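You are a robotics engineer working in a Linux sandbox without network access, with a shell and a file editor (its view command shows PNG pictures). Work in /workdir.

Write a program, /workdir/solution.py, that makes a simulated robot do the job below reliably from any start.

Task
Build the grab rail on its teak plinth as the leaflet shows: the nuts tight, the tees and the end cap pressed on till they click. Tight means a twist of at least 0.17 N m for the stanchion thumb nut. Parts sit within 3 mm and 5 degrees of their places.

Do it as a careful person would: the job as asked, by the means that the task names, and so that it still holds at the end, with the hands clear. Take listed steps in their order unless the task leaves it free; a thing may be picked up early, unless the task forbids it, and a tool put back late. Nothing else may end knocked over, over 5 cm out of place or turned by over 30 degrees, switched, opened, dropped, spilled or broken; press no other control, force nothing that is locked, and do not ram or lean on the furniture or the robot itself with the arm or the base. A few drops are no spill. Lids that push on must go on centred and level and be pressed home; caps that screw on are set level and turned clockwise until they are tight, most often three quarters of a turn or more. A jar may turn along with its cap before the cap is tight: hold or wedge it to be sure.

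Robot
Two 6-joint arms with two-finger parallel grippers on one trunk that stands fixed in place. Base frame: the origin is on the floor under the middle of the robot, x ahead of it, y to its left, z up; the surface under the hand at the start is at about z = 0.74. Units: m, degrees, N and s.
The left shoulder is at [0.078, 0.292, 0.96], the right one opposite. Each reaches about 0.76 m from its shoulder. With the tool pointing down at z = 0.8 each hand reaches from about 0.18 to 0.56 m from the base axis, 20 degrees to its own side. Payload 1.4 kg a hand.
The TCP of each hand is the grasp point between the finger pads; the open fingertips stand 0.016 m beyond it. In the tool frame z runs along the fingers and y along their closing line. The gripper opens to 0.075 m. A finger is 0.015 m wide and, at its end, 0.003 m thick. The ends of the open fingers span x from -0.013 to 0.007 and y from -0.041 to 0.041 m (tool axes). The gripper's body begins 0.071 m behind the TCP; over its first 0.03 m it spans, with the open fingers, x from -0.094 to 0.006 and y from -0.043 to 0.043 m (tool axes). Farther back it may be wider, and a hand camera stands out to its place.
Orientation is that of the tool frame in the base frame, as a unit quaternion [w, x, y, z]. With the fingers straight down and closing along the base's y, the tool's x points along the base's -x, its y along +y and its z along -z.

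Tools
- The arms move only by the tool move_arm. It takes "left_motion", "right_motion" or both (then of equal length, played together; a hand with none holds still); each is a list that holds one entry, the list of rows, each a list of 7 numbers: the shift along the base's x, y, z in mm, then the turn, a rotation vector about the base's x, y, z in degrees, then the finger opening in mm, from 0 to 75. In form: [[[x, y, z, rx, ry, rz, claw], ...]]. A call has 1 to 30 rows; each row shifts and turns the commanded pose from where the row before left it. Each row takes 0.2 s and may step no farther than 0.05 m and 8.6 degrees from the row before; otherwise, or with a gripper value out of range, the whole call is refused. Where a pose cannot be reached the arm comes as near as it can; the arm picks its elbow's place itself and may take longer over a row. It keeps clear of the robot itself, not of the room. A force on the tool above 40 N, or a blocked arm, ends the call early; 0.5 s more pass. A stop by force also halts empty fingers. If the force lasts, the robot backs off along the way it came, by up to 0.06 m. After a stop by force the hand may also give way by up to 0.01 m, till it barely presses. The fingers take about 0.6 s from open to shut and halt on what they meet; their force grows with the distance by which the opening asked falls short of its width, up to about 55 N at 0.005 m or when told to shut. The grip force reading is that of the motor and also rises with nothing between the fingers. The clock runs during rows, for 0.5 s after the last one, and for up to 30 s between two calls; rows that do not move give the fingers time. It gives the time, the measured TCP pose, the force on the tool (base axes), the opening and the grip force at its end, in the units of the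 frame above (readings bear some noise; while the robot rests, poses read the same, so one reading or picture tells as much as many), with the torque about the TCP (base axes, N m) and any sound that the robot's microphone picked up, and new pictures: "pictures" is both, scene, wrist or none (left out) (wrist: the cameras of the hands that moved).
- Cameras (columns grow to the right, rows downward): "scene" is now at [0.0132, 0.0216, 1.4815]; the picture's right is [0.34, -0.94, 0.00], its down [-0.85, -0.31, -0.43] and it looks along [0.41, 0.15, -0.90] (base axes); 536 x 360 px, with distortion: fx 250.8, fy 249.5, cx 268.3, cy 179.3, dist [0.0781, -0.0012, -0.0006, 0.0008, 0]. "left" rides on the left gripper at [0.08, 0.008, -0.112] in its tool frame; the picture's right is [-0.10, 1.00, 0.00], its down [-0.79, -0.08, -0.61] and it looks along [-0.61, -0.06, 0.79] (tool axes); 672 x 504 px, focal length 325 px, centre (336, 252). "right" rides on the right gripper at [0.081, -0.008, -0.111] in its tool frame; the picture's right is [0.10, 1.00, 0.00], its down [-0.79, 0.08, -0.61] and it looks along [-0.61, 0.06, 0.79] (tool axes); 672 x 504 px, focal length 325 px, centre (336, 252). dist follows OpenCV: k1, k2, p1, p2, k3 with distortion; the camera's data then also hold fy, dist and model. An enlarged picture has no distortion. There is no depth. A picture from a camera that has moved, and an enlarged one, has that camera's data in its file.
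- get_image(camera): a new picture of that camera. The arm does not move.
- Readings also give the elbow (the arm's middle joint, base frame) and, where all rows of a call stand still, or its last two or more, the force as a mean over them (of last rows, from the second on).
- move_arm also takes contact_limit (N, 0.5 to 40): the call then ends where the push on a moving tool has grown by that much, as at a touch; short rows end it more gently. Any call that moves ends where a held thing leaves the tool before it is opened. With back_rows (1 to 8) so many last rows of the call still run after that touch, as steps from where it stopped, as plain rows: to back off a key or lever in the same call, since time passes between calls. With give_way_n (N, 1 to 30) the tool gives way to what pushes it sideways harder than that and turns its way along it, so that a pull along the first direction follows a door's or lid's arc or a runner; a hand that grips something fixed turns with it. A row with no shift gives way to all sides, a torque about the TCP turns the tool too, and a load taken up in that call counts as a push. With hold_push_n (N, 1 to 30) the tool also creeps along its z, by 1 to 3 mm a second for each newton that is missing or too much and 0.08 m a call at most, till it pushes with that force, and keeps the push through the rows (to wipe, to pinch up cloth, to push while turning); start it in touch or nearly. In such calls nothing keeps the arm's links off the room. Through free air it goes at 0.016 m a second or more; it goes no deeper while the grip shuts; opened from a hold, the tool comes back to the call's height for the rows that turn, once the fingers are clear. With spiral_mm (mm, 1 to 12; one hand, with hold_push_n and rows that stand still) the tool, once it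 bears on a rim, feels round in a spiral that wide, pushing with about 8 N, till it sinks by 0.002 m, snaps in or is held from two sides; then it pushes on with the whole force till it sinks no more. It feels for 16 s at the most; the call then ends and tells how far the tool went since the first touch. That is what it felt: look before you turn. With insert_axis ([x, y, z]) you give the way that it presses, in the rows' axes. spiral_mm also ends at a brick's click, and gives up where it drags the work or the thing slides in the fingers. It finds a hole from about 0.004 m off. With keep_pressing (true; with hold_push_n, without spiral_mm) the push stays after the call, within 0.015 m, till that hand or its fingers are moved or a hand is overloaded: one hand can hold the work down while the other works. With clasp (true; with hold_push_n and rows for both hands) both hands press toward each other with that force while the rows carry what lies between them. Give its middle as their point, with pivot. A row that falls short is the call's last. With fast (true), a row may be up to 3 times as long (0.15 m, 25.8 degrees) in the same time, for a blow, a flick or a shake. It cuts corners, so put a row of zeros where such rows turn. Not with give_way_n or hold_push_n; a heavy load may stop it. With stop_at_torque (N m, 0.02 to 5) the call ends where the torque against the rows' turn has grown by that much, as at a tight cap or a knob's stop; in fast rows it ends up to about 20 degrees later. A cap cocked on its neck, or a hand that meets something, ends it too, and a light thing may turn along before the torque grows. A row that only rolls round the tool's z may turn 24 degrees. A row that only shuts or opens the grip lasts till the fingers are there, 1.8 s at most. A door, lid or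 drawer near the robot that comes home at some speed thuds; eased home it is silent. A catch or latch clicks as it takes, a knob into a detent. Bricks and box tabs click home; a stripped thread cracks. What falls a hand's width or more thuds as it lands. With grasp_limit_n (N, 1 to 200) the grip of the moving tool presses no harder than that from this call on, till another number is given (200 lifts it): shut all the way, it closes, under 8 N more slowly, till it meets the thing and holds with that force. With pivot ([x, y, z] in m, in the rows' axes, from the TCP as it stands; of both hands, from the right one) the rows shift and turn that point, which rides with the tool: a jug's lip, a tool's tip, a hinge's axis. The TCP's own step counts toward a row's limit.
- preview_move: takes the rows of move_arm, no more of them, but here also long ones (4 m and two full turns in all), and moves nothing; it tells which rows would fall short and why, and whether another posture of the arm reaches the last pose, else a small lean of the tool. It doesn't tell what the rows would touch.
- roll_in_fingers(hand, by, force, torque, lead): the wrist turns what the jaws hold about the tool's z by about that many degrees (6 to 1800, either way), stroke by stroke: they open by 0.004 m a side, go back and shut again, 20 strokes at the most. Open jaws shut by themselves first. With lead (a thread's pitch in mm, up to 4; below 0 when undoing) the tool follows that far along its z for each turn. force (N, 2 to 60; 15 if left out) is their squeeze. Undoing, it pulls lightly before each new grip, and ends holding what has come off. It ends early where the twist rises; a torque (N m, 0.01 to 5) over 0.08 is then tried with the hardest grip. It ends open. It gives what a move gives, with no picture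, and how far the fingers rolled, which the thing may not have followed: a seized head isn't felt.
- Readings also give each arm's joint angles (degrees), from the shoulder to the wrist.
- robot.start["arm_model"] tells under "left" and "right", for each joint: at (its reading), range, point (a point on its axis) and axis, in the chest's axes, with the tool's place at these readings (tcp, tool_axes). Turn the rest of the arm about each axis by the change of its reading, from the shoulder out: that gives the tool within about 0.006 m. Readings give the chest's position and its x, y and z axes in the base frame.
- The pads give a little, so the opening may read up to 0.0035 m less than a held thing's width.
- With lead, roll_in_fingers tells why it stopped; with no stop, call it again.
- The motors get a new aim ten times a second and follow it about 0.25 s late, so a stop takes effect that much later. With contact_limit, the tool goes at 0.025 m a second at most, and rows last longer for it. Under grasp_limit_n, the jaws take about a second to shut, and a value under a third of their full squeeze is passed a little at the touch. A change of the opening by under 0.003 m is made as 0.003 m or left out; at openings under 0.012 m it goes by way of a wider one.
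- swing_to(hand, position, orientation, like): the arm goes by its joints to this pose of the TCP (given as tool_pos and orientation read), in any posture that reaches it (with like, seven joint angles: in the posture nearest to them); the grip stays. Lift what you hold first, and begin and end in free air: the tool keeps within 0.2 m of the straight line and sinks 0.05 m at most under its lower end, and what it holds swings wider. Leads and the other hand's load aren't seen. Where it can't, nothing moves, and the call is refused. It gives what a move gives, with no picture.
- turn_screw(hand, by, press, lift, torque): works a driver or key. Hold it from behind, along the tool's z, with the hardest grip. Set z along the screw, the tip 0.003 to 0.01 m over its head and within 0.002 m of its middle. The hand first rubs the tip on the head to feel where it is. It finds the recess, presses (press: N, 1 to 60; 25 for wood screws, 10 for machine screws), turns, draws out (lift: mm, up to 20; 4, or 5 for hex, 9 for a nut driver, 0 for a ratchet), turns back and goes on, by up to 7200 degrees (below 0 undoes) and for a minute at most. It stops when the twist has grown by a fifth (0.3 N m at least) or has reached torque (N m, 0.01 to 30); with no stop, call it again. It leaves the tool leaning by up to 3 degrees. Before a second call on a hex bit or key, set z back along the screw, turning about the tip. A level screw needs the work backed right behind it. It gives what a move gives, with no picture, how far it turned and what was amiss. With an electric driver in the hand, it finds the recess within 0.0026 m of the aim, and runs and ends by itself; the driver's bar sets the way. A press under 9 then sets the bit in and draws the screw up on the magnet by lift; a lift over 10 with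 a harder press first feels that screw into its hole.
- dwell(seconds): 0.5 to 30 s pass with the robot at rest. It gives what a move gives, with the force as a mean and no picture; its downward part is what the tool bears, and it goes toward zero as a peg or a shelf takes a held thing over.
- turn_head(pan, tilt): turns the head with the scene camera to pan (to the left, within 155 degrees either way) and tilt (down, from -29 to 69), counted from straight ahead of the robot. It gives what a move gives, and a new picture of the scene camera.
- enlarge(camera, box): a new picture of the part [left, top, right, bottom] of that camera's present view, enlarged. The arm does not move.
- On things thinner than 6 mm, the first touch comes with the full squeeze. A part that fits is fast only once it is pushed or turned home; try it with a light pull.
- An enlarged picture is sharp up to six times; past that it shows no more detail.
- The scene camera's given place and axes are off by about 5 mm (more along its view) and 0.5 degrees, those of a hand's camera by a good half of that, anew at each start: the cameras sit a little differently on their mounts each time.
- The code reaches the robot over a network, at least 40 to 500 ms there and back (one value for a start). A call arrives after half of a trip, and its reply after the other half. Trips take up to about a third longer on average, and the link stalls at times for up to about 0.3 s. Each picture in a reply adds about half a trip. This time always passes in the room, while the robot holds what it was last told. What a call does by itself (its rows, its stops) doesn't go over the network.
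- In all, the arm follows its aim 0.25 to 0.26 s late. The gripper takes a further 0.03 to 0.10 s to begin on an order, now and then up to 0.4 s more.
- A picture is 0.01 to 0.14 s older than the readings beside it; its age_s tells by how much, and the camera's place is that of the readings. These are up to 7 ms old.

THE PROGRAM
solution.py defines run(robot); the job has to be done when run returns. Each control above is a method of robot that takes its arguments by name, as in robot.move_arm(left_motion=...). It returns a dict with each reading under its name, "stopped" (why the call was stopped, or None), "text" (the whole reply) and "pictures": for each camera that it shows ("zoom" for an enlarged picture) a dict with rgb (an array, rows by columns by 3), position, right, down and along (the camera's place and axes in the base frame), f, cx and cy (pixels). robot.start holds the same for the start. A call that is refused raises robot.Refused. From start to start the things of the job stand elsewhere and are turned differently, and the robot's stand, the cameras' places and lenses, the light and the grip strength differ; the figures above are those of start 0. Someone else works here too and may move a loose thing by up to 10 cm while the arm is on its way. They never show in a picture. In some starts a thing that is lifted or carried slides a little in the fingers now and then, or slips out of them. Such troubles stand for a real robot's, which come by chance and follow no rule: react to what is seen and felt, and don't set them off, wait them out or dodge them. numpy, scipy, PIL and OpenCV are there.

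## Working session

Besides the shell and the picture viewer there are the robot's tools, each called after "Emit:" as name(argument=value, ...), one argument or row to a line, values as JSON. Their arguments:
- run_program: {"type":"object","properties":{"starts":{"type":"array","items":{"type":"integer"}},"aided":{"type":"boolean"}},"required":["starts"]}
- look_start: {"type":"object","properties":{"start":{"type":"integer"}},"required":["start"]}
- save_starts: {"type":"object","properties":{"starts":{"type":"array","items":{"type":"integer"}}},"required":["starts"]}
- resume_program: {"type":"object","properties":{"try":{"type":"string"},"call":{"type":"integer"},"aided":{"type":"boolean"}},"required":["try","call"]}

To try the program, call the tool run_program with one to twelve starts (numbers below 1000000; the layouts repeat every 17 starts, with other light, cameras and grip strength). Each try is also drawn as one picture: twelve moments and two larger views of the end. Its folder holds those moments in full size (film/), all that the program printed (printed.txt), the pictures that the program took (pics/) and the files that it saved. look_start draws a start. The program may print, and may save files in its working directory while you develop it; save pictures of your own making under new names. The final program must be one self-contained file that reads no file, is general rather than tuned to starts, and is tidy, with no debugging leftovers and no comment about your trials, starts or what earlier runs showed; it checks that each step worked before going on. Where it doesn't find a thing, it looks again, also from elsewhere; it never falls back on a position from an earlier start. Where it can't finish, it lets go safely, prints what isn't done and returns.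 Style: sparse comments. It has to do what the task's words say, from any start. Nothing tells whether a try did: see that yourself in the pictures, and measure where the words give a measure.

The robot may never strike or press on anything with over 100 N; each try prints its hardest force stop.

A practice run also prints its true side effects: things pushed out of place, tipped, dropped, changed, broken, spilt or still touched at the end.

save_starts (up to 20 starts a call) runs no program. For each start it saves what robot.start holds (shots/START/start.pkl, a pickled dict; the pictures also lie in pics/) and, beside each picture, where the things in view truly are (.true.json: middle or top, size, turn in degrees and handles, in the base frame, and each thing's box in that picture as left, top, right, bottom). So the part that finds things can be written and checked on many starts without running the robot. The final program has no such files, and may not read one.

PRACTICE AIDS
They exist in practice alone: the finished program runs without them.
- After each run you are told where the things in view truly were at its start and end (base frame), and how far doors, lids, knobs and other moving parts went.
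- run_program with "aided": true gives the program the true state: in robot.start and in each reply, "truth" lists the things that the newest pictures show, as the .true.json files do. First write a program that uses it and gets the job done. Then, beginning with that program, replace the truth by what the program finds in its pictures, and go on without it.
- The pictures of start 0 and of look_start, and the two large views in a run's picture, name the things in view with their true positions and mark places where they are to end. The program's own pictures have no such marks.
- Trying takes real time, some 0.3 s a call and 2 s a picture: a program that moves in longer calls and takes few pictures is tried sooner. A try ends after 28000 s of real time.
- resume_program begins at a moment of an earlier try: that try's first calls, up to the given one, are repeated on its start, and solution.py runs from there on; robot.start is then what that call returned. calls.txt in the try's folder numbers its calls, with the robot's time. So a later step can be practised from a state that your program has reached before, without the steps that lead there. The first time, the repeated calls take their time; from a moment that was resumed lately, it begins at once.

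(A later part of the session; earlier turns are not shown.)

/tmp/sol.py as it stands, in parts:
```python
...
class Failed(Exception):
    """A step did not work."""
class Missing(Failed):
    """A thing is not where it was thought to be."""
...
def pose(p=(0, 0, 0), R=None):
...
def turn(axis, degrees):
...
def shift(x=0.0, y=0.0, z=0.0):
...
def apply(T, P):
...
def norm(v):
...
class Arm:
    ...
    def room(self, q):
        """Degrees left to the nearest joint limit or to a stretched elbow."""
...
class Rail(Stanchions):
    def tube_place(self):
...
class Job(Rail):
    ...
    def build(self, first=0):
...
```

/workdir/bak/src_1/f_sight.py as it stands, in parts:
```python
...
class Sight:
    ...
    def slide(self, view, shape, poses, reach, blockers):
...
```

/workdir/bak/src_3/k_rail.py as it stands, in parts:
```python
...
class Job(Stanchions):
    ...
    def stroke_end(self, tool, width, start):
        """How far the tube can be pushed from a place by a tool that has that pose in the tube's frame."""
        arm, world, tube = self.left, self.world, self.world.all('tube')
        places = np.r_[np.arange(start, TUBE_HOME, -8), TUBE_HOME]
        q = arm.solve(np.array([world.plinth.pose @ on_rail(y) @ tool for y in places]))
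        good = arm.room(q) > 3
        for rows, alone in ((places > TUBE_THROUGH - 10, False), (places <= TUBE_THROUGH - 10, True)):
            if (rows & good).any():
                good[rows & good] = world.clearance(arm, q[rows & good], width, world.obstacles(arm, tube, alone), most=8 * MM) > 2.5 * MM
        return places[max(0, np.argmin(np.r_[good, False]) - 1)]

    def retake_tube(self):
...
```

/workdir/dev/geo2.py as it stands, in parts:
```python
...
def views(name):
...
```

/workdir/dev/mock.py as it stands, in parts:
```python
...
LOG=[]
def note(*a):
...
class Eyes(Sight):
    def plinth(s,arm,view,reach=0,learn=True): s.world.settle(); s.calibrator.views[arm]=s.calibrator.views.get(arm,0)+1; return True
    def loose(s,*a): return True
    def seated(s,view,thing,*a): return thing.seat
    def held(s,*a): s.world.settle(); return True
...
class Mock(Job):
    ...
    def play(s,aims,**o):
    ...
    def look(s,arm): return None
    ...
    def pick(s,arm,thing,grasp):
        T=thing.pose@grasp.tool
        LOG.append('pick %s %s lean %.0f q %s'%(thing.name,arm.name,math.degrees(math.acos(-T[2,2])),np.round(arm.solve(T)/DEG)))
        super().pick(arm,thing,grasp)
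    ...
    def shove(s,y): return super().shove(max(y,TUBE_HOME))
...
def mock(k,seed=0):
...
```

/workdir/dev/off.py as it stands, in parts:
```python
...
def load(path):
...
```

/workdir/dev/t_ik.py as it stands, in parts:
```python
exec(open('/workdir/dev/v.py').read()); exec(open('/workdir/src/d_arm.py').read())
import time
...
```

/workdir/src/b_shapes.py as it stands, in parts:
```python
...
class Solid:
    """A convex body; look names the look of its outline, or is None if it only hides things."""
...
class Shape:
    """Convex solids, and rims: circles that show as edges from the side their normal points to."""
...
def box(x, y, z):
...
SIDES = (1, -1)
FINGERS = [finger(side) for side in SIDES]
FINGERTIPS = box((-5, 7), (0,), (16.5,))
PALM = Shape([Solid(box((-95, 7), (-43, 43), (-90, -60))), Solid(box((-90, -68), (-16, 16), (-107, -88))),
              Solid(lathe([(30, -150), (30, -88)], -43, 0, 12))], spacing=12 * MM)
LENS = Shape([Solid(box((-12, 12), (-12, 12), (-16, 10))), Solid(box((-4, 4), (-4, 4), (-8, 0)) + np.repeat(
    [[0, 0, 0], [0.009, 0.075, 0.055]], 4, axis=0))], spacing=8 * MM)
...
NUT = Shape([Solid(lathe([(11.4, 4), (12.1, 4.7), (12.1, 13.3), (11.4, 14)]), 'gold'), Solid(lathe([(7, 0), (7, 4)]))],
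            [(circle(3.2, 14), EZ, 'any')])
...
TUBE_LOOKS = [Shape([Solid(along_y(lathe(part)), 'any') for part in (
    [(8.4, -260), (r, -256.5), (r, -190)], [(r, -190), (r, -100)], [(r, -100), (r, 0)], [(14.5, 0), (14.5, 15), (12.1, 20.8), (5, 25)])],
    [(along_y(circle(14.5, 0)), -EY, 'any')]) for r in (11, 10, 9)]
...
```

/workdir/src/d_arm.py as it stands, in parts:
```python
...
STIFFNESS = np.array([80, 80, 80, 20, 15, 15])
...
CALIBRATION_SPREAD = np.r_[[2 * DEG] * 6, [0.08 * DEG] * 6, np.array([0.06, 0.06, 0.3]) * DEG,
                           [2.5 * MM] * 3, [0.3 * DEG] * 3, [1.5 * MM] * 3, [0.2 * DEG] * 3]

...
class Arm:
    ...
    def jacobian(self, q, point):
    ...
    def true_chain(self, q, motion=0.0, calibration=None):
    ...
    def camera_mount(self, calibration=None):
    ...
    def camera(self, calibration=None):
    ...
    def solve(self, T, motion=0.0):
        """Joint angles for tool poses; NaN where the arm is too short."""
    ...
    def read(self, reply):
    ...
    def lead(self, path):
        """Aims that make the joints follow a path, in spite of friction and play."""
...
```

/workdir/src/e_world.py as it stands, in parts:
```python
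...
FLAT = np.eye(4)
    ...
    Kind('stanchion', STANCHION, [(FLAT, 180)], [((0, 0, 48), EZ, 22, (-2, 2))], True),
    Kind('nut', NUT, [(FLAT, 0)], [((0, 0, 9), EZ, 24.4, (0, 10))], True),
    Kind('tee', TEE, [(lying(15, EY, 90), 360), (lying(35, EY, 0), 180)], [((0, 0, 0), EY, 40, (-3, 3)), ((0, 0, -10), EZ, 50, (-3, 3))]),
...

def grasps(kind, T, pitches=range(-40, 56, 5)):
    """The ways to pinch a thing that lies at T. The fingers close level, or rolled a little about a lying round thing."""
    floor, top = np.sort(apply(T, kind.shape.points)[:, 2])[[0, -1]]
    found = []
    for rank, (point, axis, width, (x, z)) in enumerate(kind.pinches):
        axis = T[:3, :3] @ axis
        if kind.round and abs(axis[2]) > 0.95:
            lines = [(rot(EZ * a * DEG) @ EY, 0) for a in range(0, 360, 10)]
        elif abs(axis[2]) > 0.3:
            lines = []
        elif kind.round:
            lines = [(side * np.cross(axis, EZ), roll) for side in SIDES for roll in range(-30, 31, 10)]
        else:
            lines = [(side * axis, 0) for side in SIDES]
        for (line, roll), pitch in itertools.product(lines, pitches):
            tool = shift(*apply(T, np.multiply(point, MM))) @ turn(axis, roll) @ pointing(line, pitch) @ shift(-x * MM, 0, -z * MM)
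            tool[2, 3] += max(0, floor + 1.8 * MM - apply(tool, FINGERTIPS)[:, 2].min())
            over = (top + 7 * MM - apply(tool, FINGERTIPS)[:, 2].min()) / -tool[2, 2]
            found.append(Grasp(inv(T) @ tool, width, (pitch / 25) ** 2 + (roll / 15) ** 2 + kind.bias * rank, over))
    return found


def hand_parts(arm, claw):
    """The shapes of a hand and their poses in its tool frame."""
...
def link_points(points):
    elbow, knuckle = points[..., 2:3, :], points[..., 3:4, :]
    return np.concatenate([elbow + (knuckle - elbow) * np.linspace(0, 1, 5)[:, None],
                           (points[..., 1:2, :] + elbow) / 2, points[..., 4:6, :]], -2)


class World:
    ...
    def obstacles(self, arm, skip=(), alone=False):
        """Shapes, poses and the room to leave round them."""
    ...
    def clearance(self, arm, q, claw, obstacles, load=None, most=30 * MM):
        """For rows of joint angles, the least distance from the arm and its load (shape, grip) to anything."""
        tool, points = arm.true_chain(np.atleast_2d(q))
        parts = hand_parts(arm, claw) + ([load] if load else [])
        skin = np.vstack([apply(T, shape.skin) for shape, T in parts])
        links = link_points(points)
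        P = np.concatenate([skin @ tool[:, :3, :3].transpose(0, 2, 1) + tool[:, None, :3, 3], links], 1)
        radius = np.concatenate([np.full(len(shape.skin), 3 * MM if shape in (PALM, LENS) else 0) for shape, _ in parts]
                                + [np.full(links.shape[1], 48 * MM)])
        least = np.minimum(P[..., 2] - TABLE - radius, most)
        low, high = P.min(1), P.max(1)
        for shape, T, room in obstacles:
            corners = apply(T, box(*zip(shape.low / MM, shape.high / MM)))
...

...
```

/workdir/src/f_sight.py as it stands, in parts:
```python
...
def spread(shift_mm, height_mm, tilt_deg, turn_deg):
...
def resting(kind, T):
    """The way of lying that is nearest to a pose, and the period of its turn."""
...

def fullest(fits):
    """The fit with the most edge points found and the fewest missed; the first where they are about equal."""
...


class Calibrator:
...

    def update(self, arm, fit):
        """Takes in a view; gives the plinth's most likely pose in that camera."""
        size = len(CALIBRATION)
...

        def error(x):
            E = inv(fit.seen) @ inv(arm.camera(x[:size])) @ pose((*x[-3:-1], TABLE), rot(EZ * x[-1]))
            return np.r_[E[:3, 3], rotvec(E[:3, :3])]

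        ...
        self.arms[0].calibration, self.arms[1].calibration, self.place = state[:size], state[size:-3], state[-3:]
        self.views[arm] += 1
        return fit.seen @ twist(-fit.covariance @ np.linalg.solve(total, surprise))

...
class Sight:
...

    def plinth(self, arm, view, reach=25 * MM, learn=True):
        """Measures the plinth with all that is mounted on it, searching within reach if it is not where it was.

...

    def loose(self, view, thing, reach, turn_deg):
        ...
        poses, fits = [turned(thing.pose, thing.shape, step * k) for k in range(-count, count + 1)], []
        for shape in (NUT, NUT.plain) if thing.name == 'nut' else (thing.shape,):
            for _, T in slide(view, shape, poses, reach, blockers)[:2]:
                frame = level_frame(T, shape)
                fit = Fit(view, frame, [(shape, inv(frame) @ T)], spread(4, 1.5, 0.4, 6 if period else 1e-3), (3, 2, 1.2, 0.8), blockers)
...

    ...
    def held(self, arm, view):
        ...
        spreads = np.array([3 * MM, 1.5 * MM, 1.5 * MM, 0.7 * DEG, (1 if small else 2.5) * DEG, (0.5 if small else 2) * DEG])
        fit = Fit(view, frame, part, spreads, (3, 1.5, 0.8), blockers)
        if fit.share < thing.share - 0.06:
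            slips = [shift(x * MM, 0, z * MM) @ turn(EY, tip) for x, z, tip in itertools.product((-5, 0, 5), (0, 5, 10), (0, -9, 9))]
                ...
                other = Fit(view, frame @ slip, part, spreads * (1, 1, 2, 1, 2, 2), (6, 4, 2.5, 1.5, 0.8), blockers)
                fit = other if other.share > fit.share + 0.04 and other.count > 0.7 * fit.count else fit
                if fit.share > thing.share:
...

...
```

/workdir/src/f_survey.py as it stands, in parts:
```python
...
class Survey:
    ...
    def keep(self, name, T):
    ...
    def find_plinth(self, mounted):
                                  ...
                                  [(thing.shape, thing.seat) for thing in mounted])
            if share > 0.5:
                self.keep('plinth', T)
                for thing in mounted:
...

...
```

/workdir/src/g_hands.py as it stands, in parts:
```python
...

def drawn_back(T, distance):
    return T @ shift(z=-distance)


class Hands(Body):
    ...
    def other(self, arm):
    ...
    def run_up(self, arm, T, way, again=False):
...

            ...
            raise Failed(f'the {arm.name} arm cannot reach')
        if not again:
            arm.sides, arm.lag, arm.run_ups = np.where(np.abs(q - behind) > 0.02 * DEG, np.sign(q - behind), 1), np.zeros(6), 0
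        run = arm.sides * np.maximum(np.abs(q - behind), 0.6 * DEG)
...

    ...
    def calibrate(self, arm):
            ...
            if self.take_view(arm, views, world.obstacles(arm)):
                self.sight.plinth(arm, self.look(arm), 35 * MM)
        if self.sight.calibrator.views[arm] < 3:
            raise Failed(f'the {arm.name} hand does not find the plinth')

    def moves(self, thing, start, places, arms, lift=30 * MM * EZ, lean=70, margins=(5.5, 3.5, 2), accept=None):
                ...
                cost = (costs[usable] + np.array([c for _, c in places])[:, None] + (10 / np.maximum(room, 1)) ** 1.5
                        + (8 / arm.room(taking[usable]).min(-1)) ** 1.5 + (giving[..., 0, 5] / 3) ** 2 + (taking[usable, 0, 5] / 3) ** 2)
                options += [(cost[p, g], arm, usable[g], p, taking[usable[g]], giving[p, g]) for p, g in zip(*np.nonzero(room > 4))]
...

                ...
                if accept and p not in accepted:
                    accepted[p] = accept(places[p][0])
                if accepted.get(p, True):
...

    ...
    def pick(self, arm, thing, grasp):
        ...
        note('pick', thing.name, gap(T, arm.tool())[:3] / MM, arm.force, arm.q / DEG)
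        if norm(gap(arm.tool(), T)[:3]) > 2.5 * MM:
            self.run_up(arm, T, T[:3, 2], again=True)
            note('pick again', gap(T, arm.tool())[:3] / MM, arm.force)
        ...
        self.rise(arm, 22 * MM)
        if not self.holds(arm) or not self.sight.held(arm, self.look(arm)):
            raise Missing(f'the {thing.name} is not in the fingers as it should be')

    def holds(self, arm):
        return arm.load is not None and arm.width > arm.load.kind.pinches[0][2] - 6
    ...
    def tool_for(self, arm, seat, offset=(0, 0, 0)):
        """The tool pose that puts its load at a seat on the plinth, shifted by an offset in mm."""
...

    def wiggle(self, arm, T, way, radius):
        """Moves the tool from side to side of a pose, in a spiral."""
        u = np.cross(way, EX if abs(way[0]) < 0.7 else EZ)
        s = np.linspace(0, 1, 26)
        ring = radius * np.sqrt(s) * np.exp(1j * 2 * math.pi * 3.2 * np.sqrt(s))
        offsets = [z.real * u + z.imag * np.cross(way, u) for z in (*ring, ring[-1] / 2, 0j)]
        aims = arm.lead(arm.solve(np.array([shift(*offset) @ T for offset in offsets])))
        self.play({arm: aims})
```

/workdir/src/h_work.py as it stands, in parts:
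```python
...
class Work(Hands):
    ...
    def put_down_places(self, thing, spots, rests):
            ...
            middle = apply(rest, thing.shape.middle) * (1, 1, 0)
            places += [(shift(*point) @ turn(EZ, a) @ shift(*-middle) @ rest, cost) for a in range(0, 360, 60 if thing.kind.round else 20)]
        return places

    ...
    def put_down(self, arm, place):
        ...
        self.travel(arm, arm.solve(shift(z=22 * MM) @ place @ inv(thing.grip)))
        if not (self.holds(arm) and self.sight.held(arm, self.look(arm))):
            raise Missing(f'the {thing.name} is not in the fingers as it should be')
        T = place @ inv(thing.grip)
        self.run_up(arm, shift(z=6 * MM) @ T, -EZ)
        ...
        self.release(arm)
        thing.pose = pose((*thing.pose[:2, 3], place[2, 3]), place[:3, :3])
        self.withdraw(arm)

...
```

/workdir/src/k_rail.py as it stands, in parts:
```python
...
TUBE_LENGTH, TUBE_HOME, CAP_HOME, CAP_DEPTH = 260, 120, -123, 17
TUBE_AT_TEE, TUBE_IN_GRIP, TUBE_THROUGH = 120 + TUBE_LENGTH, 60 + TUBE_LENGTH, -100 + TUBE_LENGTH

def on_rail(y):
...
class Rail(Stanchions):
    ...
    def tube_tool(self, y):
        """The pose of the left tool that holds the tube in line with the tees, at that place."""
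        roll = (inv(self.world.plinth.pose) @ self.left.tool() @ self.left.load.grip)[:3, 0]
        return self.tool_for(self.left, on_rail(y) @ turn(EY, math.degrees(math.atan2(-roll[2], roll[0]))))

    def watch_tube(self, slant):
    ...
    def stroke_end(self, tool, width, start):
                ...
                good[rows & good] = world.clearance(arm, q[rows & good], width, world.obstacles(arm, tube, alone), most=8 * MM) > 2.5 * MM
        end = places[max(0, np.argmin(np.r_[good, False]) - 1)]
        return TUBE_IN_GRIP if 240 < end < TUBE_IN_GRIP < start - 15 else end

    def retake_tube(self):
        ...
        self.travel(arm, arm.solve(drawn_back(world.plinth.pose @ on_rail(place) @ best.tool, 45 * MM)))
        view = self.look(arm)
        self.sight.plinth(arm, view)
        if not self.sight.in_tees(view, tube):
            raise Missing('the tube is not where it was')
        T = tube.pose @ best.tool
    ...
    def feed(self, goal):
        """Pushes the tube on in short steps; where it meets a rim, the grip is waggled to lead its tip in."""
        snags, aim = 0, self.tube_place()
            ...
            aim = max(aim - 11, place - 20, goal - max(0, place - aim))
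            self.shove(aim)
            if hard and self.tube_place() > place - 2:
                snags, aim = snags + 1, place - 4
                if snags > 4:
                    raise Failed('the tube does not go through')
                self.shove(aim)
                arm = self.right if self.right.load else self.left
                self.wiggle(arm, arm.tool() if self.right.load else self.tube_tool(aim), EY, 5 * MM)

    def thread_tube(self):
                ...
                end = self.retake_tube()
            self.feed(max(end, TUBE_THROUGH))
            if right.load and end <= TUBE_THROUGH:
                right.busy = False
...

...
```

```bash
cd /workdir && python3 - <<'E'
import re
def sub(f,a,b,n=1):
    s=open('src/'+f).read(); assert s.count(a)>=1,(f,a); assert n!=1 or s.count(a)==1,(f,a,s.count(a)); open('src/'+f,'w').write(s.replace(a,b))
# finger outline and camera mount
sub('b_shapes.py',"FINGERTIPS = box((-5, 7), (0,), (16.5,))\n","""FINGERTIPS = box((-5, 7), (0,), (15.8,))
FINGER_EDGE = np.array([(7.2, 12.4, -25), (7.1, 7.1, -12), (6.9, 2.4, 15.3), (5.8, 0, 15.8), (-5.9, -0.3, 14.4), (-32.5, 0.6, -17)]) * MM
FINGER_LOOKS = [Shape([Solid(box((0, 5), (0, side * 2), (0, 10)))], [(FINGER_EDGE * (1, side, 1), -EZ, 'dark')]) for side in SIDES]
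""")
sub('d_arm.py',"[2.5 * MM] * 3, [0.3 * DEG] * 3, [1.5 * MM] * 3","2 * MM, 2 * MM, 3.5 * MM, [0.3 * DEG] * 3, [1.5 * MM] * 3")
sub('f_sight.py','''    def update(self, arm, fit):
        """Takes in a view; gives the plinth's most likely pose in that camera."""''','''    def update(self, arm, fit, fingers=False):
        """Takes in a view of the plinth, or of the hand's own fingers; gives their most likely pose in that camera."""''')
sub('f_sight.py','''            E = inv(fit.seen) @ inv(arm.camera(x[:size])) @ pose((*x[-3:-1], TABLE), rot(EZ * x[-1]))
''','''            seen = inv(arm.camera_mount(x[:size])) if fingers else inv(arm.camera(x[:size])) @ pose((*x[-3:-1], TABLE), rot(EZ * x[-1]))
            E = inv(fit.seen) @ seen
''')
sub('f_sight.py',"        self.views[arm] += 1\n","        self.views[arm] += not fingers\n")
sub('f_sight.py','''    def plinth(self, arm, view, reach=25''','''    def fingers(self, arm, view):
        """Learns how the camera sits on the hand."""
        parts = [(shape, shift(y=side * arm.width / 2 * MM)) for shape, side in zip(FINGER_LOOKS, SIDES)]
        fit = fullest([Fit(view, arm.tool(), parts, spread(7, 7, 1.2, 1.2), reaches) for reaches in ((2.5, 1.5, 1), (8, 5, 2.5, 1.5, 1))])
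        if fit.share > 0.55:
            self.calibrator.update(arm, fit, fingers=True)
            view.pose = arm.camera()
        note('   fingers', fit.share, arm.calibration[15:21] / UNITS)

    def plinth(self, arm, view, reach=25''')
sub('g_hands.py','''                self.sight.plinth(arm, self.look(arm), 35 * MM)
''','''                view = self.look(arm)
                self.sight.fingers(arm, view)
                self.sight.plinth(arm, view, 35 * MM)
''')
# elbow bracket
sub('e_world.py','''    elbow, knuckle = points[..., 2:3, :], points[..., 3:4, :]
    return np.concatenate([elbow + (knuckle - elbow) * np.linspace(0, 1, 5)[:, None],
                           (points[..., 1:2, :] + elbow) / 2, points[..., 4:6, :]], -2)
''','''    """The middles of balls that cover an arm, whose forearm begins with a bracket that stands out from the elbow."""
    shoulder, elbow, knuckle = (points[..., k:k + 1, :] for k in (1, 2, 3))
    side = np.cross(elbow - shoulder, knuckle - elbow)
    side /= np.linalg.norm(side, axis=-1, keepdims=True)
    out = np.cross(knuckle - elbow, side)
    bend = elbow + 0.057 * (knuckle - elbow) + 0.231 * out
    return np.concatenate([(shoulder + elbow) / 2, elbow, bend + 0.04 * out + np.array([[-25 * MM], [25 * MM]]) * side,
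                           bend + (knuckle - bend) * np.linspace(0.2, 1, 5)[:, None], points[..., 4:6, :]], -2)
''')
sub('e_world.py',"np.full(len(shape.skin), 3 * MM if shape in (PALM, LENS) else 0)","np.full(len(shape.skin), 6 * MM if shape in (PALM, LENS) else 0)")
sub('e_world.py','''        """For rows of joint angles, the least distance from the arm and its load (shape, grip) to anything."""
        tool, points = arm.true_chain(np.atleast_2d(q))
        parts = hand_parts(arm, claw) + ([load] if load else [])
''','''        """For rows of joint angles, the least distance from the arm and its load (shape, grip) to anything; with no claw, fingers aside."""
        tool, points = arm.true_chain(np.atleast_2d(q))
        parts = (hand_parts(arm, 0)[2:] if claw is None else hand_parts(arm, claw)) + ([load] if load else [])
''')
sub('g_hands.py','''        if not again:
            arm.sides, arm.lag''','''        if self.world.clearance(arm, q, None, self.world.obstacles(arm))[0] < -4 * MM:
            raise Failed(f'no room for the {arm.name} hand')
        if not again:
            arm.sides, arm.lag''')
sub('g_hands.py',"(giving[..., 0, 5] / 3) ** 2 + (taking[usable, 0, 5] / 3) ** 2)","awkward(giving[..., 0, :]) + awkward(taking[usable, 0]))")
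sub('g_hands.py','''def drawn_back(T, distance):''','''def awkward(q):
    """The cost of a wrist that is wound far round, and of an arm that is folded so that its elbow stands out."""
    return (q[..., 5] / 3) ** 2 + (np.maximum(q[..., 2] - 135 * DEG, 0) / (20 * DEG)) ** 2


def drawn_back(T, distance):''')
# picks
sub('e_world.py',"[((0, 0, 9), EZ, 24.4, (0, 10))]","[((0, 0, 9), EZ, 24.4, (0, 8.5))]")
sub('e_world.py',"floor + 1.8 * MM - apply","floor + 1.0 * MM - apply")
sub('g_hands.py',"        if norm(gap(arm.tool(), T)[:3]) > 2.5 * MM:\n","        if norm(gap(arm.tool(), T)[:3]) > 2 * MM:\n")
sub('g_hands.py','''        if not self.holds(arm) or not self.sight.held(arm, self.look(arm)):
            raise Missing(f'the {thing.name} is not in the fingers as it should be')

    def holds''','''        self.check_load(arm)

    def check_load(self, arm):
        if not self.holds(arm):
            raise Missing(f'the {arm.load.name} has left the fingers')

    def holds''')
sub('h_work.py','''        if not (self.holds(arm) and self.sight.held(arm, self.look(arm))):
            raise Missing(f'the {thing.name} is not in the fingers as it should be')
''','''        self.check_load(arm)
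''')
sub('f_sight.py',"fit = other if other.share > fit.share + 0.04 and other.count > 0.7 * fit.count else fit","fit = other if other.share > max(fit.share + 0.03, kept + 0.1) and other.count > 0.7 * fit.count else fit")
sub('f_sight.py',"""        fit = Fit(view, frame, part, spreads, (3, 1.5, 0.8), blockers)
        if fit.share < thing.share - 0.06:""","""        fit = Fit(view, frame, part, spreads, (3, 1.5, 0.8), blockers)
        if (kept := fit.share) < thing.share - 0.06:""")
sub('f_sight.py','''        for shape in (NUT, NUT.plain) if thing.name == 'nut' else (thing.shape,):
            for _, T in slide(view, shape, poses, reach, blockers)[:2]:
''','''        for shape in dict(nut=(NUT, NUT.plain), tube=TUBE_LOOKS).get(thing.name, [thing.shape]):
            for _, T in slide(view, shape, poses, reach, blockers)[:2] + [(0, thing.pose)]:
''')
sub('f_survey.py',"            if share > 0.5:\n                self.keep('plinth', T)","            if share > 0.3:\n                self.keep('plinth', T)")
# tube feed
sub('g_hands.py','''    def wiggle(self, arm, T, way, radius):
        """Moves the tool from side to side of a pose, in a spiral."""
        u = np.cross(way, EX if abs(way[0]) < 0.7 else EZ)
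        s = np.linspace(0, 1, 26)
        ring = radius * np.sqrt(s) * np.exp(1j * 2 * math.pi * 3.2 * np.sqrt(s))
        offsets = [z.real * u + z.imag * np.cross(way, u) for z in (*ring, ring[-1] / 2, 0j)]
        aims = arm.lead(arm.solve(np.array([shift(*offset) @ T for offset in offsets])))
        self.play({arm: aims})
''','''    def wiggle(self, arm, T, way, radius, pivot=None, push=0.0):
        """Moves the tool round a pose in a spiral, pushing against a way with so many N; about a pivot, the radius is an angle."""
        u = np.cross(way, EX if abs(way[0]) < 0.7 else EZ)
        s = np.linspace(0, 1, 26)
        ring = radius * np.sqrt(s) * np.exp(1j * 2 * math.pi * 3.2 * np.sqrt(s))
        offsets = [z.real * u + z.imag * np.cross(way, u) for z in (*ring, ring[-1] / 2, 0j)]
        moves = [shift(*offset) if pivot is None else pose(pivot, rot(offset)) @ pose(-pivot) for offset in offsets]
        give = arm.jacobian(arm.q, T[:3, 3])[:3].T @ way * -push / STIFFNESS
        self.play({arm: arm.lead(arm.solve(np.array(moves) @ T)) + give})
''')
sub('k_rail.py',"""TUBE_AT_TEE, TUBE_IN_GRIP, TUBE_THROUGH = 120 + TUBE_LENGTH, 60 + TUBE_LENGTH, -100 + TUBE_LENGTH""","""TUBE_AT_TEE, TUBE_IN_GRIP, TUBE_BEARS_GRIP, TUBE_THROUGH = (y + TUBE_LENGTH for y in (120, 60, -45, -100))""")
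sub('k_rail.py','''        """The pose of the left tool that holds the tube in line with the tees, at that place."""
        roll = (inv(self.world.plinth.pose) @ self.left.tool() @ self.left.load.grip)[:3, 0]
        return self.tool_for(self.left, on_rail(y) @ turn(EY, math.degrees(math.atan2(-roll[2], roll[0]))))
''','''        """The pose of the left tool that holds the tube in the tees at that place, with its tip raised where that would droop."""
        roll = (inv(self.world.plinth.pose) @ self.left.tool() @ self.left.load.grip)[:3, 0]
        tipped = on_rail(100) @ turn(EX, -1.2 * (TUBE_THROUGH < y < TUBE_BEARS_GRIP)) @ shift(y=(y - 100) * MM)
        return self.tool_for(self.left, tipped @ turn(EY, math.degrees(math.atan2(-roll[2], roll[0]))))
''')
sub('k_rail.py','''        end = places[max(0, np.argmin(np.r_[good, False]) - 1)]
        return TUBE_IN_GRIP if 240 < end < TUBE_IN_GRIP < start - 15 else end
''','''        return places[max(0, np.argmin(np.r_[good, False]) - 1)]
''')
sub('k_rail.py','''where it meets a rim, the grip is waggled to lead its tip in."""''','''where it meets a rim, the grip or the tube is waggled to lead its tip in."""''')
sub('k_rail.py','''                self.shove(aim)
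                arm = self.right if self.right.load else self.left
                self.wiggle(arm, arm.tool() if self.right.load else self.tube_tool(aim), EY, 5 * MM)
''','''                self.shove(aim)
                if self.right.load and place > TUBE_BEARS_GRIP:
                    self.wiggle(self.right, self.right.tool(), EY, 5 * MM)
                else:
                    tee = self.world.plinth.pose @ on_rail(100)
                    self.wiggle(self.left, self.tube_tool(place), tee[:3, 1], (2.5 + 0.6 * snags) * DEG, tee[:3, 3], 3 + snags / 2)
''')
sub('k_rail.py',"            self.feed(max(end, TUBE_THROUGH))\n","            self.feed(max(end, TUBE_BEARS_GRIP))\n")
E
sed -i 's/    def loose(s,\*a): return True/    def loose(s,*a): return True\n    def fingers(s,*a): pass/' dev/mock.py
export OMP_NUM_THREADS=1; (python3 dev/mock.py 0 1 2 3 4 5 6 7 8 > /tmp/m1.txt 2>&1 & python3 dev/mock.py 9 10 11 12 13 14 15 16 > /tmp/m2.txt 2>&1; wait); cat /tmp/m1.txt /tmp/m2.txt | cut -c1-220
```

```text
LAYOUT 0 [345. 135.] corner [219. 497.] 
   TROUBLE finish Failed no room for the right hand @ finish>centre_grip>run_up 72
Stopped at centring the grip: no room for the right hand. Not done: centring the grip
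   cpu 29 s, 976 s of rows; RELAY tee [403. 388. 755.]; RELAY tee [365. 134. 798.]; RELAY tee [447. -84. 755.]; RELAY tee [ 395. -118.  775.]
LAYOUT 1 [354.  27.] corner [219. 397.] 
   TROUBLE finish Failed no room for the right hand @ finish>centre_grip>run_up 72
Stopped at centring the grip: no room for the right hand. Not done: centring the grip
   cpu 20 s, 922 s of rows; RELAY tee [543. 322. 755.]; RELAY tee [545. 332. 775.]; RELAY tee [ 345. -268.  775.]
LAYOUT 2 [248. 113.] corner [100. 495.] 
   TROUBLE finish Failed no room for the right hand @ finish>centre_grip>run_up 72
Stopped at centring the grip: no room for the right hand. Not done: centring the grip
   cpu 20 s, 1230 s of rows; RELAY tee [385. 380. 755.]; RELAY tee [370. 430. 775.]; RELAY tee [420. -95. 775.]
LAYOUT 3 [330.  88.] corner [219. 443.] 
   TROUBLE finish Failed no room for the right hand @ finish>centre_grip>run_up 72
Stopped at centring the grip: no room for the right hand. Not done: centring the grip
   cpu 14 s, 957 s of rows; RELAY tee [520. 303. 775.]; RELAY tee [ 547. -207.  755.]; RELAY tee [ 545. -197.  775.]
LAYOUT 4 [240. 116.] corner [123. 504.] 
   TROUBLE finish Failed no room for the right hand @ finish>centre_grip>run_up 72
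Stopped at centring the grip: no room for the right hand. Not done: centring the grip
   cpu 32 s, 1223 s of rows; RELAY tee [386. 410. 755.]; RELAY tee [295. 414. 775.]; RELAY tee [ 370. -111.  775.]
LAYOUT 5 [418. 147.] corner [268. 504.] 
   TROUBLE finish Failed no room for the right hand @ finish>centre_grip>run_up 72
Stopped at centring the grip: no room for the right hand. Not done: centring the grip
   cpu 39 s, 973 s of rows; RELAY nut [420. 389. 740.]; RELAY nut [545. -36. 740.]; RELAY tee [460. 439. 755.]; RELAY tee [445. 439. 775.]; RELAY tee [ 465. -103.  755.]; RELAY tee [ 370. -111.  775.]; RELAY grip [ 370. 
LAYOUT 6 [289.  63.] corner [182. 443.] 
The grab rail is built.
   cpu 23 s, 1267 s of rows; RELAY tee [360. 353. 755.]; RELAY tee [320. 353. 775.]; RELAY tee [ 468. -107.  755.]; RELAY tee [470. -97. 775.]
LAYOUT 7 [429.  29.] corner [314. 403.] 
   TROUBLE fasten Failed no way to take the nut to its place @ fasten>set_nut>bring>fetch>plan 95
Stopped at nut 4: no way to take the nut to its place. Not done: nut 4, the left tee, the right tee, the grip and the tube, the end cap, centring the grip
   cpu 5 s, 455 s of rows; 
LAYOUT 8 [319.  83.] corner [161. 450.] 
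   TROUBLE finish Failed no room for the right hand @ finish>centre_grip>run_up 72
Stopped at centring the grip: no room for the right hand. Not done: centring the grip
   cpu 21 s, 997 s of rows; RELAY tee [420. 385. 775.]; RELAY tee [ 329. -168.  755.]; RELAY tee [339.  83. 798.]
LAYOUT 9 [256.  73.] corner [123. 445.] 
   TROUBLE finish Failed no room for the right hand @ finish>centre_grip>run_up 72
Stopped at centring the grip: no room for the right hand. Not done: centring the grip
   cpu 29 s, 1205 s of rows; RELAY tee [345. 380. 775.]; RELAY tee [ 395. -170.  775.]
LAYOUT 10 [391. 132.] corner [267. 491.] 
The grab rail is built.
   cpu 33 s, 894 s of rows; RELAY tee [536. 397. 755.]; RELAY tee [470. 401. 775.]; RELAY tee [ 461. -128.  755.]; RELAY tee [ 420. -124.  775.]
LAYOUT 11 [217. 117.] corner [128. 500.] 
   TROUBLE finish Failed no room for the right hand @ finish>centre_grip>run_up 72
Stopped at centring the grip: no room for the right hand. Not done: centring the grip
   cpu 21 s, 1316 s of rows; RELAY tee [400. 426. 755.]; RELAY tee [395. 435. 775.]
LAYOUT 12 [382.  49.] corner [268. 404.] 
   TROUBLE finish Failed no room for the right hand @ finish>centre_grip>run_up 72
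Stopped at centring the grip: no room for the right hand. Not done: centring the grip
   cpu 13 s, 855 s of rows; RELAY nut [420. 289. 740.]; RELAY tee [470. 314. 775.]; RELAY tee [ 520. -161.  775.]
LAYOUT 13 [236.  90.] corner [119. 438.] 
   TROUBLE finish Failed no room for the right hand @ finish>centre_grip>run_up 72
Stopped at centring the grip: no room for the right hand. Not done: centring the grip
   cpu 19 s, 1257 s of rows; RELAY tee [470. 373. 775.]; RELAY tee [ 370. -152.  775.]
LAYOUT 14 [355. 139.] corner [221. 502.] 
   TROUBLE finish Failed no room for the right hand @ finish>centre_grip>run_up 72
Stopped at centring the grip: no room for the right hand. Not done: centring the grip
   cpu 17 s, 977 s of rows; RELAY tee [461. 408. 755.]; RELAY tee [420. 412. 775.]; RELAY tee [ 511. -142.  755.]; RELAY tee [ 495. -138.  775.]
LAYOUT 15 [409. 135.] corner [268. 499.] 
   TROUBLE finish Failed no room for the right hand @ finish>centre_grip>run_up 72
Stopped at centring the grip: no room for the right hand. Not done: centring the grip
   cpu 21 s, 891 s of rows; RELAY nut [570. 434. 740.]; RELAY tee [543. 399. 755.]; RELAY tee [595. 359. 775.]; RELAY tee [ 370. -116.  775.]
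LAYOUT 16 [323. -28.] corner [221. 345.] 
The grab rail is built.
   cpu 37 s, 1000 s of rows; RELAY tee [420. 280. 775.]; RELAY tee [ 520. -320.  775.]
```

```bash
cd /workdir && cat > /tmp/dbg.py <<'E'
import sys; sys.argv=['x']; __name__='m'
exec(open('/workdir/dev/mock.py').read())
h=mock(3); h.build()
tb=TB
while tb.tb_next: tb=tb.tb_next
L=tb.tb_frame.f_locals; arm,q=L['arm'],L['q']; print(q/DEG,h.left.busy)
names={id(v):k for k,v in globals().items() if isinstance(v,Shape)}
for o in h.world.obstacles(arm): print(names.get(id(o[0])),round(h.world.clearance(arm,q,None,[o])[0]/MM,1),end='; ')
E
OMP_NUM_THREADS=1 python3 /tmp/dbg.py
```

```text
   TROUBLE finish Failed no room for the right hand @ finish>centre_grip>run_up 72
Stopped at centring the grip: no room for the right hand. Not done: centring the grip
[ 48.19  24.42 107.63  18.17  70.69 -30.  ] True
ROBOT_PLATE 30.0; ROBOT_MAST 30.0; STAIR 30.0; PLINTH 30.0; LEAFLET 30.0; TUBE 29.5; GRIP 26.2; REST 30.0; PAD 30.0; PAD 30.0; STANCHION 30.0; STANCHION 30.0; NUT 30.0; NUT 30.0; NUT 30.0; NUT 30.0; TEE 30.0; TEE 27.2; CAP 23.6; None 30.0; None 30.0; None 30.0; None 30.0; None 30.0; None 30.0; None 30.0; PALM 30.0; LENS -5.6; BALL 30.0; BALL 30.0; BALL 30.0; BALL 30.0; BALL 30.0; BALL 30.0; BALL 30.0; BALL 30.0; BALL 30.0; BALL 30.0; BALL 30.0; 
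```

```bash
cd /workdir && cat >> /tmp/dbg.py <<'E'
T=L['T']; print()
for z in range(0,30,2): print(z,[round(h.world.clearance(arm,arm.solve(shift(z=z*MM)@T),c,h.world.obstacles(arm,h.world.all('grip')),most=m)[0]/MM,1) for c in (None,47) for m in (8*MM,30*MM)])
print(h.left.q/DEG, h.left.tool(), T)
E
OMP_NUM_THREADS=1 python3 /tmp/dbg.py | tail -26
```

```text
   TROUBLE finish Failed no room for the right hand @ finish>centre_grip>run_up 72
Stopped at centring the grip: no room for the right hand. Not done: centring the grip
[ 48.19  24.42 107.63  18.17  70.69 -30.  ] True
ROBOT_PLATE 30.0; ROBOT_MAST 30.0; STAIR 30.0; PLINTH 30.0; LEAFLET 30.0; TUBE 29.5; GRIP 26.2; REST 30.0; PAD 30.0; PAD 30.0; STANCHION 30.0; STANCHION 30.0; NUT 30.0; NUT 30.0; NUT 30.0; NUT 30.0; TEE 30.0; TEE 27.2; CAP 23.6; None 30.0; None 30.0; None 30.0; None 30.0; None 30.0; None 30.0; None 30.0; PALM 30.0; LENS -5.6; BALL 30.0; BALL 30.0; BALL 30.0; BALL 30.0; BALL 30.0; BALL 30.0; BALL 30.0; BALL 30.0; BALL 30.0; BALL 30.0; BALL 30.0; 
0 [np.float64(8.0), np.float64(-5.6), np.float64(8.0), np.float64(-5.6)]
2 [np.float64(8.0), np.float64(-6.2), np.float64(8.0), np.float64(-6.2)]
4 [np.float64(8.0), np.float64(-6.7), np.float64(8.0), np.float64(-6.7)]
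6 [np.float64(8.0), np.float64(-6.6), np.float64(8.0), np.float64(-6.6)]
8 [np.float64(8.0), np.float64(-5.9), np.float64(8.0), np.float64(-5.9)]
10 [np.float64(8.0), np.float64(-6.4), np.float64(8.0), np.float64(-6.4)]
12 [np.float64(8.0), np.float64(-7.0), np.float64(8.0), np.float64(-7.0)]
14 [np.float64(8.0), np.float64(-7.5), np.float64(8.0), np.float64(-7.5)]
16 [np.float64(8.0), np.float64(-6.9), np.float64(8.0), np.float64(-6.9)]
18 [np.float64(8.0), np.float64(-6.9), np.float64(8.0), np.float64(-6.9)]
20 [np.float64(8.0), np.float64(-7.4), np.float64(8.0), np.float64(-7.4)]
22 [np.float64(8.0), np.float64(-6.9), np.float64(8.0), np.float64(-6.9)]
24 [np.float64(8.0), np.float64(-5.9), np.float64(8.0), np.float64(-5.9)]
26 [np.float64(8.0), np.float64(-5.0), np.float64(8.0), np.float64(-5.0)]
28 [np.float64(8.0), np.float64(-4.9), np.float64(8.0), np.float64(-4.9)]
[  7.31  24.82 104.29  66.28  89.84  90.64] [[-0.12 -0.96 -0.26  0.35]
 [-0.99  0.11  0.03  0.22]
 [-0.    0.27 -0.96  0.86]
 [ 0.    0.    0.    1.  ]] [[-0.09 -0.99  0.07  0.33]
 [-0.81  0.12  0.57  0.05]
 [-0.57  0.   -0.82  0.86]
 [ 0.    0.    0.    1.  ]]
```

```bash
cd /workdir && cat > dev/sub.py <<'E'
def sub(f,a,b,n=1):
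    s=open('/workdir/src/'+f).read(); assert s.count(a)>=1,(f,a); assert n!=1 or s.count(a)==1,(f,a,s.count(a)); open('/workdir/src/'+f,'w').write(s.replace(a,b))
E
python3 - <<'E'
exec(open('/workdir/dev/sub.py').read())
sub('e_world.py',"np.full(len(shape.skin), 6 * MM if shape in (PALM, LENS) else 0)","np.full(len(shape.skin), 3 * MM if shape in (PALM, LENS) else 0)")
sub('g_hands.py',"self.world.obstacles(arm))[0] < -4 * MM:","self.world.obstacles(arm), most=0)[0] < -2 * MM:")
sub('f_sight.py','''def fullest(fits):''','''def settled(kind, T):
    """The pose into which a thing falls that is set down a little tipped."""
    rest = resting(kind, T)[0]
    R = rot(np.cross(T[:3, :3] @ rest[2, :3], EZ)) @ T[:3, :3]
    corner = min(kind.shape.points, key=lambda point: T[2, :3] @ point)
    return pose(apply(T, corner) - R @ corner, R) if T[2, :3] @ rest[2, :3] < 0.9999 else T


def fullest(fits):''')
sub('h_work.py','''            places += [(shift(*point) @ turn(EZ, a) @ shift(*-middle) @ rest, cost) for a in range(0, 360, 60 if thing.kind.round else 20)]
''','''            # A tee that is set on the rim of its foot rights itself.
            tips = [(shift(side * 14.8 * MM) @ turn(EY, side * 12) @ shift(-side * 14.8 * MM), 1.0) for side in SIDES if rest[2, 3] > 30 * MM]
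            places += [(shift(*point) @ turn(EZ, a) @ tip @ shift(*-middle) @ rest, cost + more)
                       for a in range(0, 360, 60 if thing.kind.round else 20) for tip, more in [(FLAT, 0), *tips]]
''')
sub('g_hands.py',"accepted[p] = accept(places[p][0])","accepted[p] = accept(settled(thing.kind, places[p][0]))")
sub('h_work.py',"        thing.pose = pose((*thing.pose[:2, 3], place[2, 3]), place[:3, :3])\n","        thing.pose = settled(thing.kind, pose((*thing.pose[:2, 3], place[2, 3]), place[:3, :3]))\n")
E
cat > dev/mk.sh <<'E'
#!/bin/bash
cd /workdir; export OMP_NUM_THREADS=1; (python3 dev/mock.py "$@" 0 1 2 3 4 5 6 7 8 > /tmp/m1.txt 2>&1 & python3 dev/mock.py "$@" 9 10 11 12 13 14 15 16 > /tmp/m2.txt 2>&1; wait); cat /tmp/m1.txt /tmp/m2.txt | grep -v 'is built' | sed -E 's/RELAY //g; s/\. +/ /g; s/\.\]/]/g; s/ corner.*//' | paste -sd' ' | sed 's/LAYOUT/\n/g' | cut -c1-260
E
chmod +x dev/mk.sh; dev/mk.sh
```

```text
 0 [345 135]    cpu 31 s, 972 s of rows; tee [373 137 800]; tee [450 -85 755]; tee [452 -96 777] 
 1 [354 27]    cpu 21 s, 946 s of rows; tee [547 322 755]; tee [546 340 777]; tee [ 349 -224 777] 
 2 [248 113]    TROUBLE set_tee ValueError math domain error @ set_tee>bring>fetch>pick 45 Stopped at the left tee: math domain error Not done: the left tee, the right tee, the grip and the tube, the end cap, centring the grip    cpu 15 s, 975 s of rows; tee [
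 3 [330 88]    cpu 15 s, 960 s of rows; tee [520 303 775]; tee [ 547 -207 755]; tee [ 553 -197 777] 
 4 [240 116]    TROUBLE set_tee ValueError math domain error @ set_tee>bring>fetch>pick 45 Stopped at the left tee: math domain error Not done: the left tee, the right tee, the grip and the tube, the end cap, centring the grip    cpu 25 s, 983 s of rows; tee [
 5 [418 147]    cpu 44 s, 956 s of rows; nut [420 389 740]; nut [545 -36 740]; tee [475 447 755]; tee [445 149 800]; tee [ 465 -103 755]; tee [ 478 -111 777]; grip [ 370 -111 756] 
 6 [289 63]    TROUBLE set_tee ValueError math domain error @ set_tee>bring>fetch>pick 45 Stopped at the left tee: math domain error Not done: the left tee, the right tee, the grip and the tube, the end cap, centring the grip    cpu 13 s, 965 s of rows; tee [3
 7 [429 29]    TROUBLE fasten Failed no way to take the nut to its place @ fasten>set_nut>bring>fetch>plan 98 Stopped at nut 4: no way to take the nut to its place Not done: nut 4, the left tee, the right tee, the grip and the tube, the end cap, centring the g
 8 [319 83]    cpu 17 s, 964 s of rows; tee [424 392 777]; tee [ 326 -170 777] 
 9 [256 73]    TROUBLE set_tee ValueError math domain error @ set_tee>bring>fetch>pick 45 Stopped at the left tee: math domain error Not done: the left tee, the right tee, the grip and the tube, the end cap, centring the grip    cpu 12 s, 949 s of rows; tee [3
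 10 [391 132]    cpu 26 s, 849 s of rows; tee [599 344 777]; tee [ 426 -129 777] 
 11 [217 117]    cpu 24 s, 1283 s of rows; tee [402 432 777] 
 12 [382 49]    cpu 15 s, 869 s of rows; nut [420 289 740]; tee [471 322 777]; tee [ 519 -153 777] 
 13 [236 90]    cpu 21 s, 1271 s of rows; tee [294 380 777]; tee [ 427 -130 777] 
 14 [355 139]    cpu 15 s, 1008 s of rows; tee [461 408 755]; tee [419 419 777]; tee [ 411 -117 755]; tee [ 420 -113 775] 
 15 [409 135]    cpu 14 s, 909 s of rows; nut [570 434 740]; tee [593 374 755]; tee [596 441 777]; tee [ 376 -121 777] 
 16 [323 -28]    cpu 40 s, 982 s of rows; tee [420 280 775]; tee [ 451 -300 777]
```

```bash
cd /workdir && sed -i 's/math.acos(-T\[2,2\])/math.acos(min(1,-T[2,2]))/' dev/mock.py && cat > /tmp/dbg.py <<'E'
import sys; sys.argv=['x']; __name__='m'
exec(open('/workdir/dev/mock.py').read())
h=mock(7); h.build(); print('\n'.join(LOG))
tb=TB
while tb.tb_next: tb=tb.tb_next
L=tb.tb_frame.f_locals; thing=L['thing']; print(thing.middle,[(t.name,np.round(t.middle/MM)) for t in h.world.things if t.seat is None])
names={id(v):k for k,v in globals().items() if isinstance(v,Shape)}
up=shift(z=4*MM); R=[]
for arm in h.arms:
  for g in grasps(thing.kind,thing.pose):
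    q=arm.solve(np.array([up@thing.pose@g.tool,thing.pose@drawn_back(g.tool,g.over+14*MM),shift(z=22*MM)@thing.pose@g.tool]))
    if arm.room(q).min()>2: R.append((h.world.clearance(arm,q,g.opening,h.world.obstacles(arm,[thing],True),most=8*MM).min()/MM,arm,g,q))
print(len(R))
for c,arm,g,q in sorted(R,key=lambda r:-r[0])[:8]:
    print(round(c,1),arm.name,q[0]/DEG,[(names.get(id(o[0])),round(c/MM,1)) for o in h.world.obstacles(arm,[thing],True) if (c:=h.world.clearance(arm,q,g.opening,[o],most=8*MM).min())<4*MM][:4])
E
OMP_NUM_THREADS=1 python3 /tmp/dbg.py | cut -c1-900
```

```text
   TROUBLE fasten Failed no way to take the nut to its place @ fasten>set_nut>bring>fetch>plan 98
Stopped at nut 4: no way to take the nut to its place. Not done: nut 4, the left tee, the right tee, the grip and the tube, the end cap, centring the grip
pick pad left lean 5 q [10. 47. 91. 38. 91.  9.]
pick pad right lean 5 q [14. 66. 53. 56. 92. 22.]
pick stanchion left lean 5 q [ -4.  34. 105.  36.  91.   6.]
pick stanchion right lean 5 q [  9.  39.  96.  40.  89. -11.]
pick nut left lean 25 q [ 4. 75. 37. 44. 92.  4.]
window left 0 138
pick nut left lean 15 q [ 5. 71. 42. 52. 89. -4.]
window left 30 138
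pick nut right lean 5 q [  4.  43.  98.  38.  85. -76.]
window right 0 138
[ 0.76 -0.18  0.75] [('plinth', array([429.,  29., 766.])), ('leaflet', array([836., 120., 872.])), ('tube', array([565.,  40., 763.])), ('grip', array([622.,  31., 769.])), ('rest', array([595.,  32., 756.])), ('nut', array([ 757., -181.,  747.])), ('tee', array([532., 336., 755.])), ('tee', array([ 582., -265.,  755.])), ('cap', array([ 653., -187.,  753.]))]
3
1.4 right [11.55 85.6  28.64 11.32 99.44  6.68] [('ROBOT_PLATE', np.float64(1.4)), ('ROBOT_MAST', np.float64(1.4)), ('STAIR', np.float64(1.4)), ('PLINTH', np.float64(1.4))]
1.4 right [ 9.56 83.9  32.28  8.83 89.64 -0.25] [('ROBOT_PLATE', np.float64(1.4)), ('ROBOT_MAST', np.float64(1.4)), ('STAIR', np.float64(1.4)), ('PLINTH', np.float64(1.4))]
-3.1 right [ 7.58 85.9  28.   11.74 79.85 -7.2 ] [('ROBOT_PLATE', np.float64(1.4)), ('ROBOT_MAST', np.float64(1.4)), ('STAIR', np.float64(1.4)), ('PLINTH', np.float64(1.4))]
```

```bash
cd /workdir && python3 - <<'E'
exec(open('/workdir/dev/sub.py').read())
sub('e_world.py',"[((0, 0, 9), EZ, 24.4, (0, 8.5))], True)","[((0, 0, 9), EZ, 24.4, (0, z)) for z in (8.5, 11.5)], True, bias=1.5)")
sub('e_world.py',"def grasps(kind, T, pitches=range(-40, 56, 5)):","def grasps(kind, T):")
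sub('e_world.py',"itertools.product(lines, pitches):","itertools.product(lines, (*range(-40, 41, 5), 44, 47, 50, 54)):")
sub('h_work.py',"shift(-side * 14.8 * MM), 1.0) for side","shift(-side * 14.8 * MM), 2.0) for side")
E
dev/mk.sh -v >/dev/null; cat /tmp/m1.txt /tmp/m2.txt | grep -E 'LAYOUT|TROUBLE|pick (tee|nut).*lean [3-9][0-9]|RELAY' | sed -E 's/\. +/ /g; s/\.\]/]/g; s/ corner.*//; s/^ +//; s/q \[.*//' | paste -sd' ' | sed 's/LAYOUT/\n/g; s/pick //g; s/lean //g' | cut -c1-330
```

```text
 0 [345 135] RELAY tee [373 137 800] RELAY tee [450 -85 755] RELAY tee [452 -96 777] 
 1 [354 27] RELAY tee [547 322 755] tee left 30  RELAY tee [546 340 777] tee right 40  RELAY tee [ 349 -224 777] 
 2 [248 113] TROUBLE thread_tube Failed no room for the left hand @ thread_tube>retake_tube>run_up 72 RELAY tee [378 436 755] RELAY tee [371 437 777] RELAY tee [ 478 -145 777] 
 3 [330 88] tee left 30  RELAY tee [520 303 775] RELAY tee [ 547 -207 755] tee right 30  RELAY tee [ 545 -197 775] 
 4 [240 116] RELAY tee [386 410 755] tee left 40  RELAY tee [295 414 775] RELAY tee [ 377 -114 777] 
 5 [418 147] nut left 35  RELAY nut [370 414 740] nut right 30  RELAY nut [395 -86 740] RELAY tee [475 447 755] RELAY tee [445 149 800] RELAY tee [ 465 -103 755] RELAY tee [ 478 -111 777] RELAY grip [ 370 -111 756] 
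 6 [289 63] RELAY tee [360 353 755] tee left 30  RELAY tee [371 360 777] RELAY tee [ 468 -107 755] RELAY tee [478 -97 777] 
 7 [429 29] nut right 54  RELAY nut [ 520 -187 740] tee left 30  RELAY tee [520 338 775] tee right 30  RELAY tee [ 520 -212 775] 
 8 [319 83] tee left 35  RELAY tee [420 385 775] tee right 35  RELAY tee [ 326 -170 777] 
 9 [256 73] RELAY tee [399 361 777] tee right 30  RELAY tee [ 445 -195 775] 
 10 [391 132] tee left 30  RELAY tee [599 344 777] tee right 30  RELAY tee [ 426 -129 777] 
 11 [217 117] RELAY tee [402 432 777] 
 12 [382 49] nut left 30  RELAY nut [420 289 740] tee left 44  RELAY tee [470 314 775] tee right 44  RELAY tee [ 520 -161 775] 
 13 [236 90] tee left 35  RELAY tee [294 380 777] tee right 40  RELAY tee [ 370 -152 775] 
 14 [355 139] RELAY tee [461 408 755] tee left 30  RELAY tee [419 419 777] RELAY tee [ 411 -117 755] tee left 30  RELAY tee [ 420 -113 775] 
 15 [409 135] nut left 40  RELAY nut [570 434 740] tee left 40  RELAY tee [593 374 755] tee left 40  RELAY tee [595 434 775] tee right 40  RELAY tee [ 370 -116 775] 
 16 [323 -28] tee left 47  RELAY tee [420 280 775] RELAY tee [ 451 -300 777]
```

```bash
cd /workdir && grep -A12 'LAYOUT 7' /tmp/m1.txt | grep 'nut right'; cat > /tmp/dbg.py <<'E'
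import sys; sys.argv=['x']; __name__='m'
exec(open('/workdir/dev/mock.py').read())
h=mock(2); h.build(); print('\n'.join(LOG[-4:]))
tb=TB
while tb.tb_next: tb=tb.tb_next
L=tb.tb_frame.f_locals; arm,q=L['arm'],L['q']; print(q/DEG,h.left.busy,h.tube_place())
names={id(v):k for k,v in globals().items() if isinstance(v,Shape)}
for o in h.world.obstacles(arm): print(names.get(id(o[0])),round(h.world.clearance(arm,q,None,[o],most=5*MM)[0]/MM,1),end='; ')
E
OMP_NUM_THREADS=1 python3 /tmp/dbg.py
```

```text
      pick nut right lean 5 q [  4.  43.  98.  38.  85. -76.]
      pick nut right lean 54 q [10. 86. 27. 12. 90. -0.]
   TROUBLE thread_tube Failed no room for the left hand @ thread_tube>retake_tube>run_up 72
Stopped at the grip and the tube: no room for the left hand. Not done: the grip and the tube, the end cap, centring the grip
pick tee right lean 5 q [20. 51. 77. 47. 92. 19.]
pick tube left lean 5 q [ 34.  46.  91.  46.  94. -54.]
pick grip right lean 22 q [ 46.  67.  49.  43.  83. -45.]
retake [ 2.1 11.   7.7] [-0.3  0.  -1. ] [-0. -1. -0.] 120.0
[-31.22  23.49 103.55  67.37  95.18  59.03] False 297.7588572920133
ROBOT_PLATE 5.0; ROBOT_MAST 5.0; STAIR -3.2; PLINTH 5.0; LEAFLET 5.0; TUBE 5.0; GRIP 5.0; REST 5.0; PAD 5.0; PAD 5.0; STANCHION 5.0; STANCHION 5.0; NUT 5.0; NUT 5.0; NUT 5.0; NUT 5.0; TEE 5.0; TEE 5.0; CAP 5.0; None 5.0; None 5.0; None 5.0; None 5.0; None 5.0; None 5.0; None 5.0; None 5.0; PALM 5.0; LENS 5.0; BALL 5.0; BALL 5.0; BALL 5.0; BALL 5.0; BALL 5.0; BALL 5.0; BALL 5.0; BALL 5.0; BALL 5.0; BALL 5.0; BALL 5.0; 
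```

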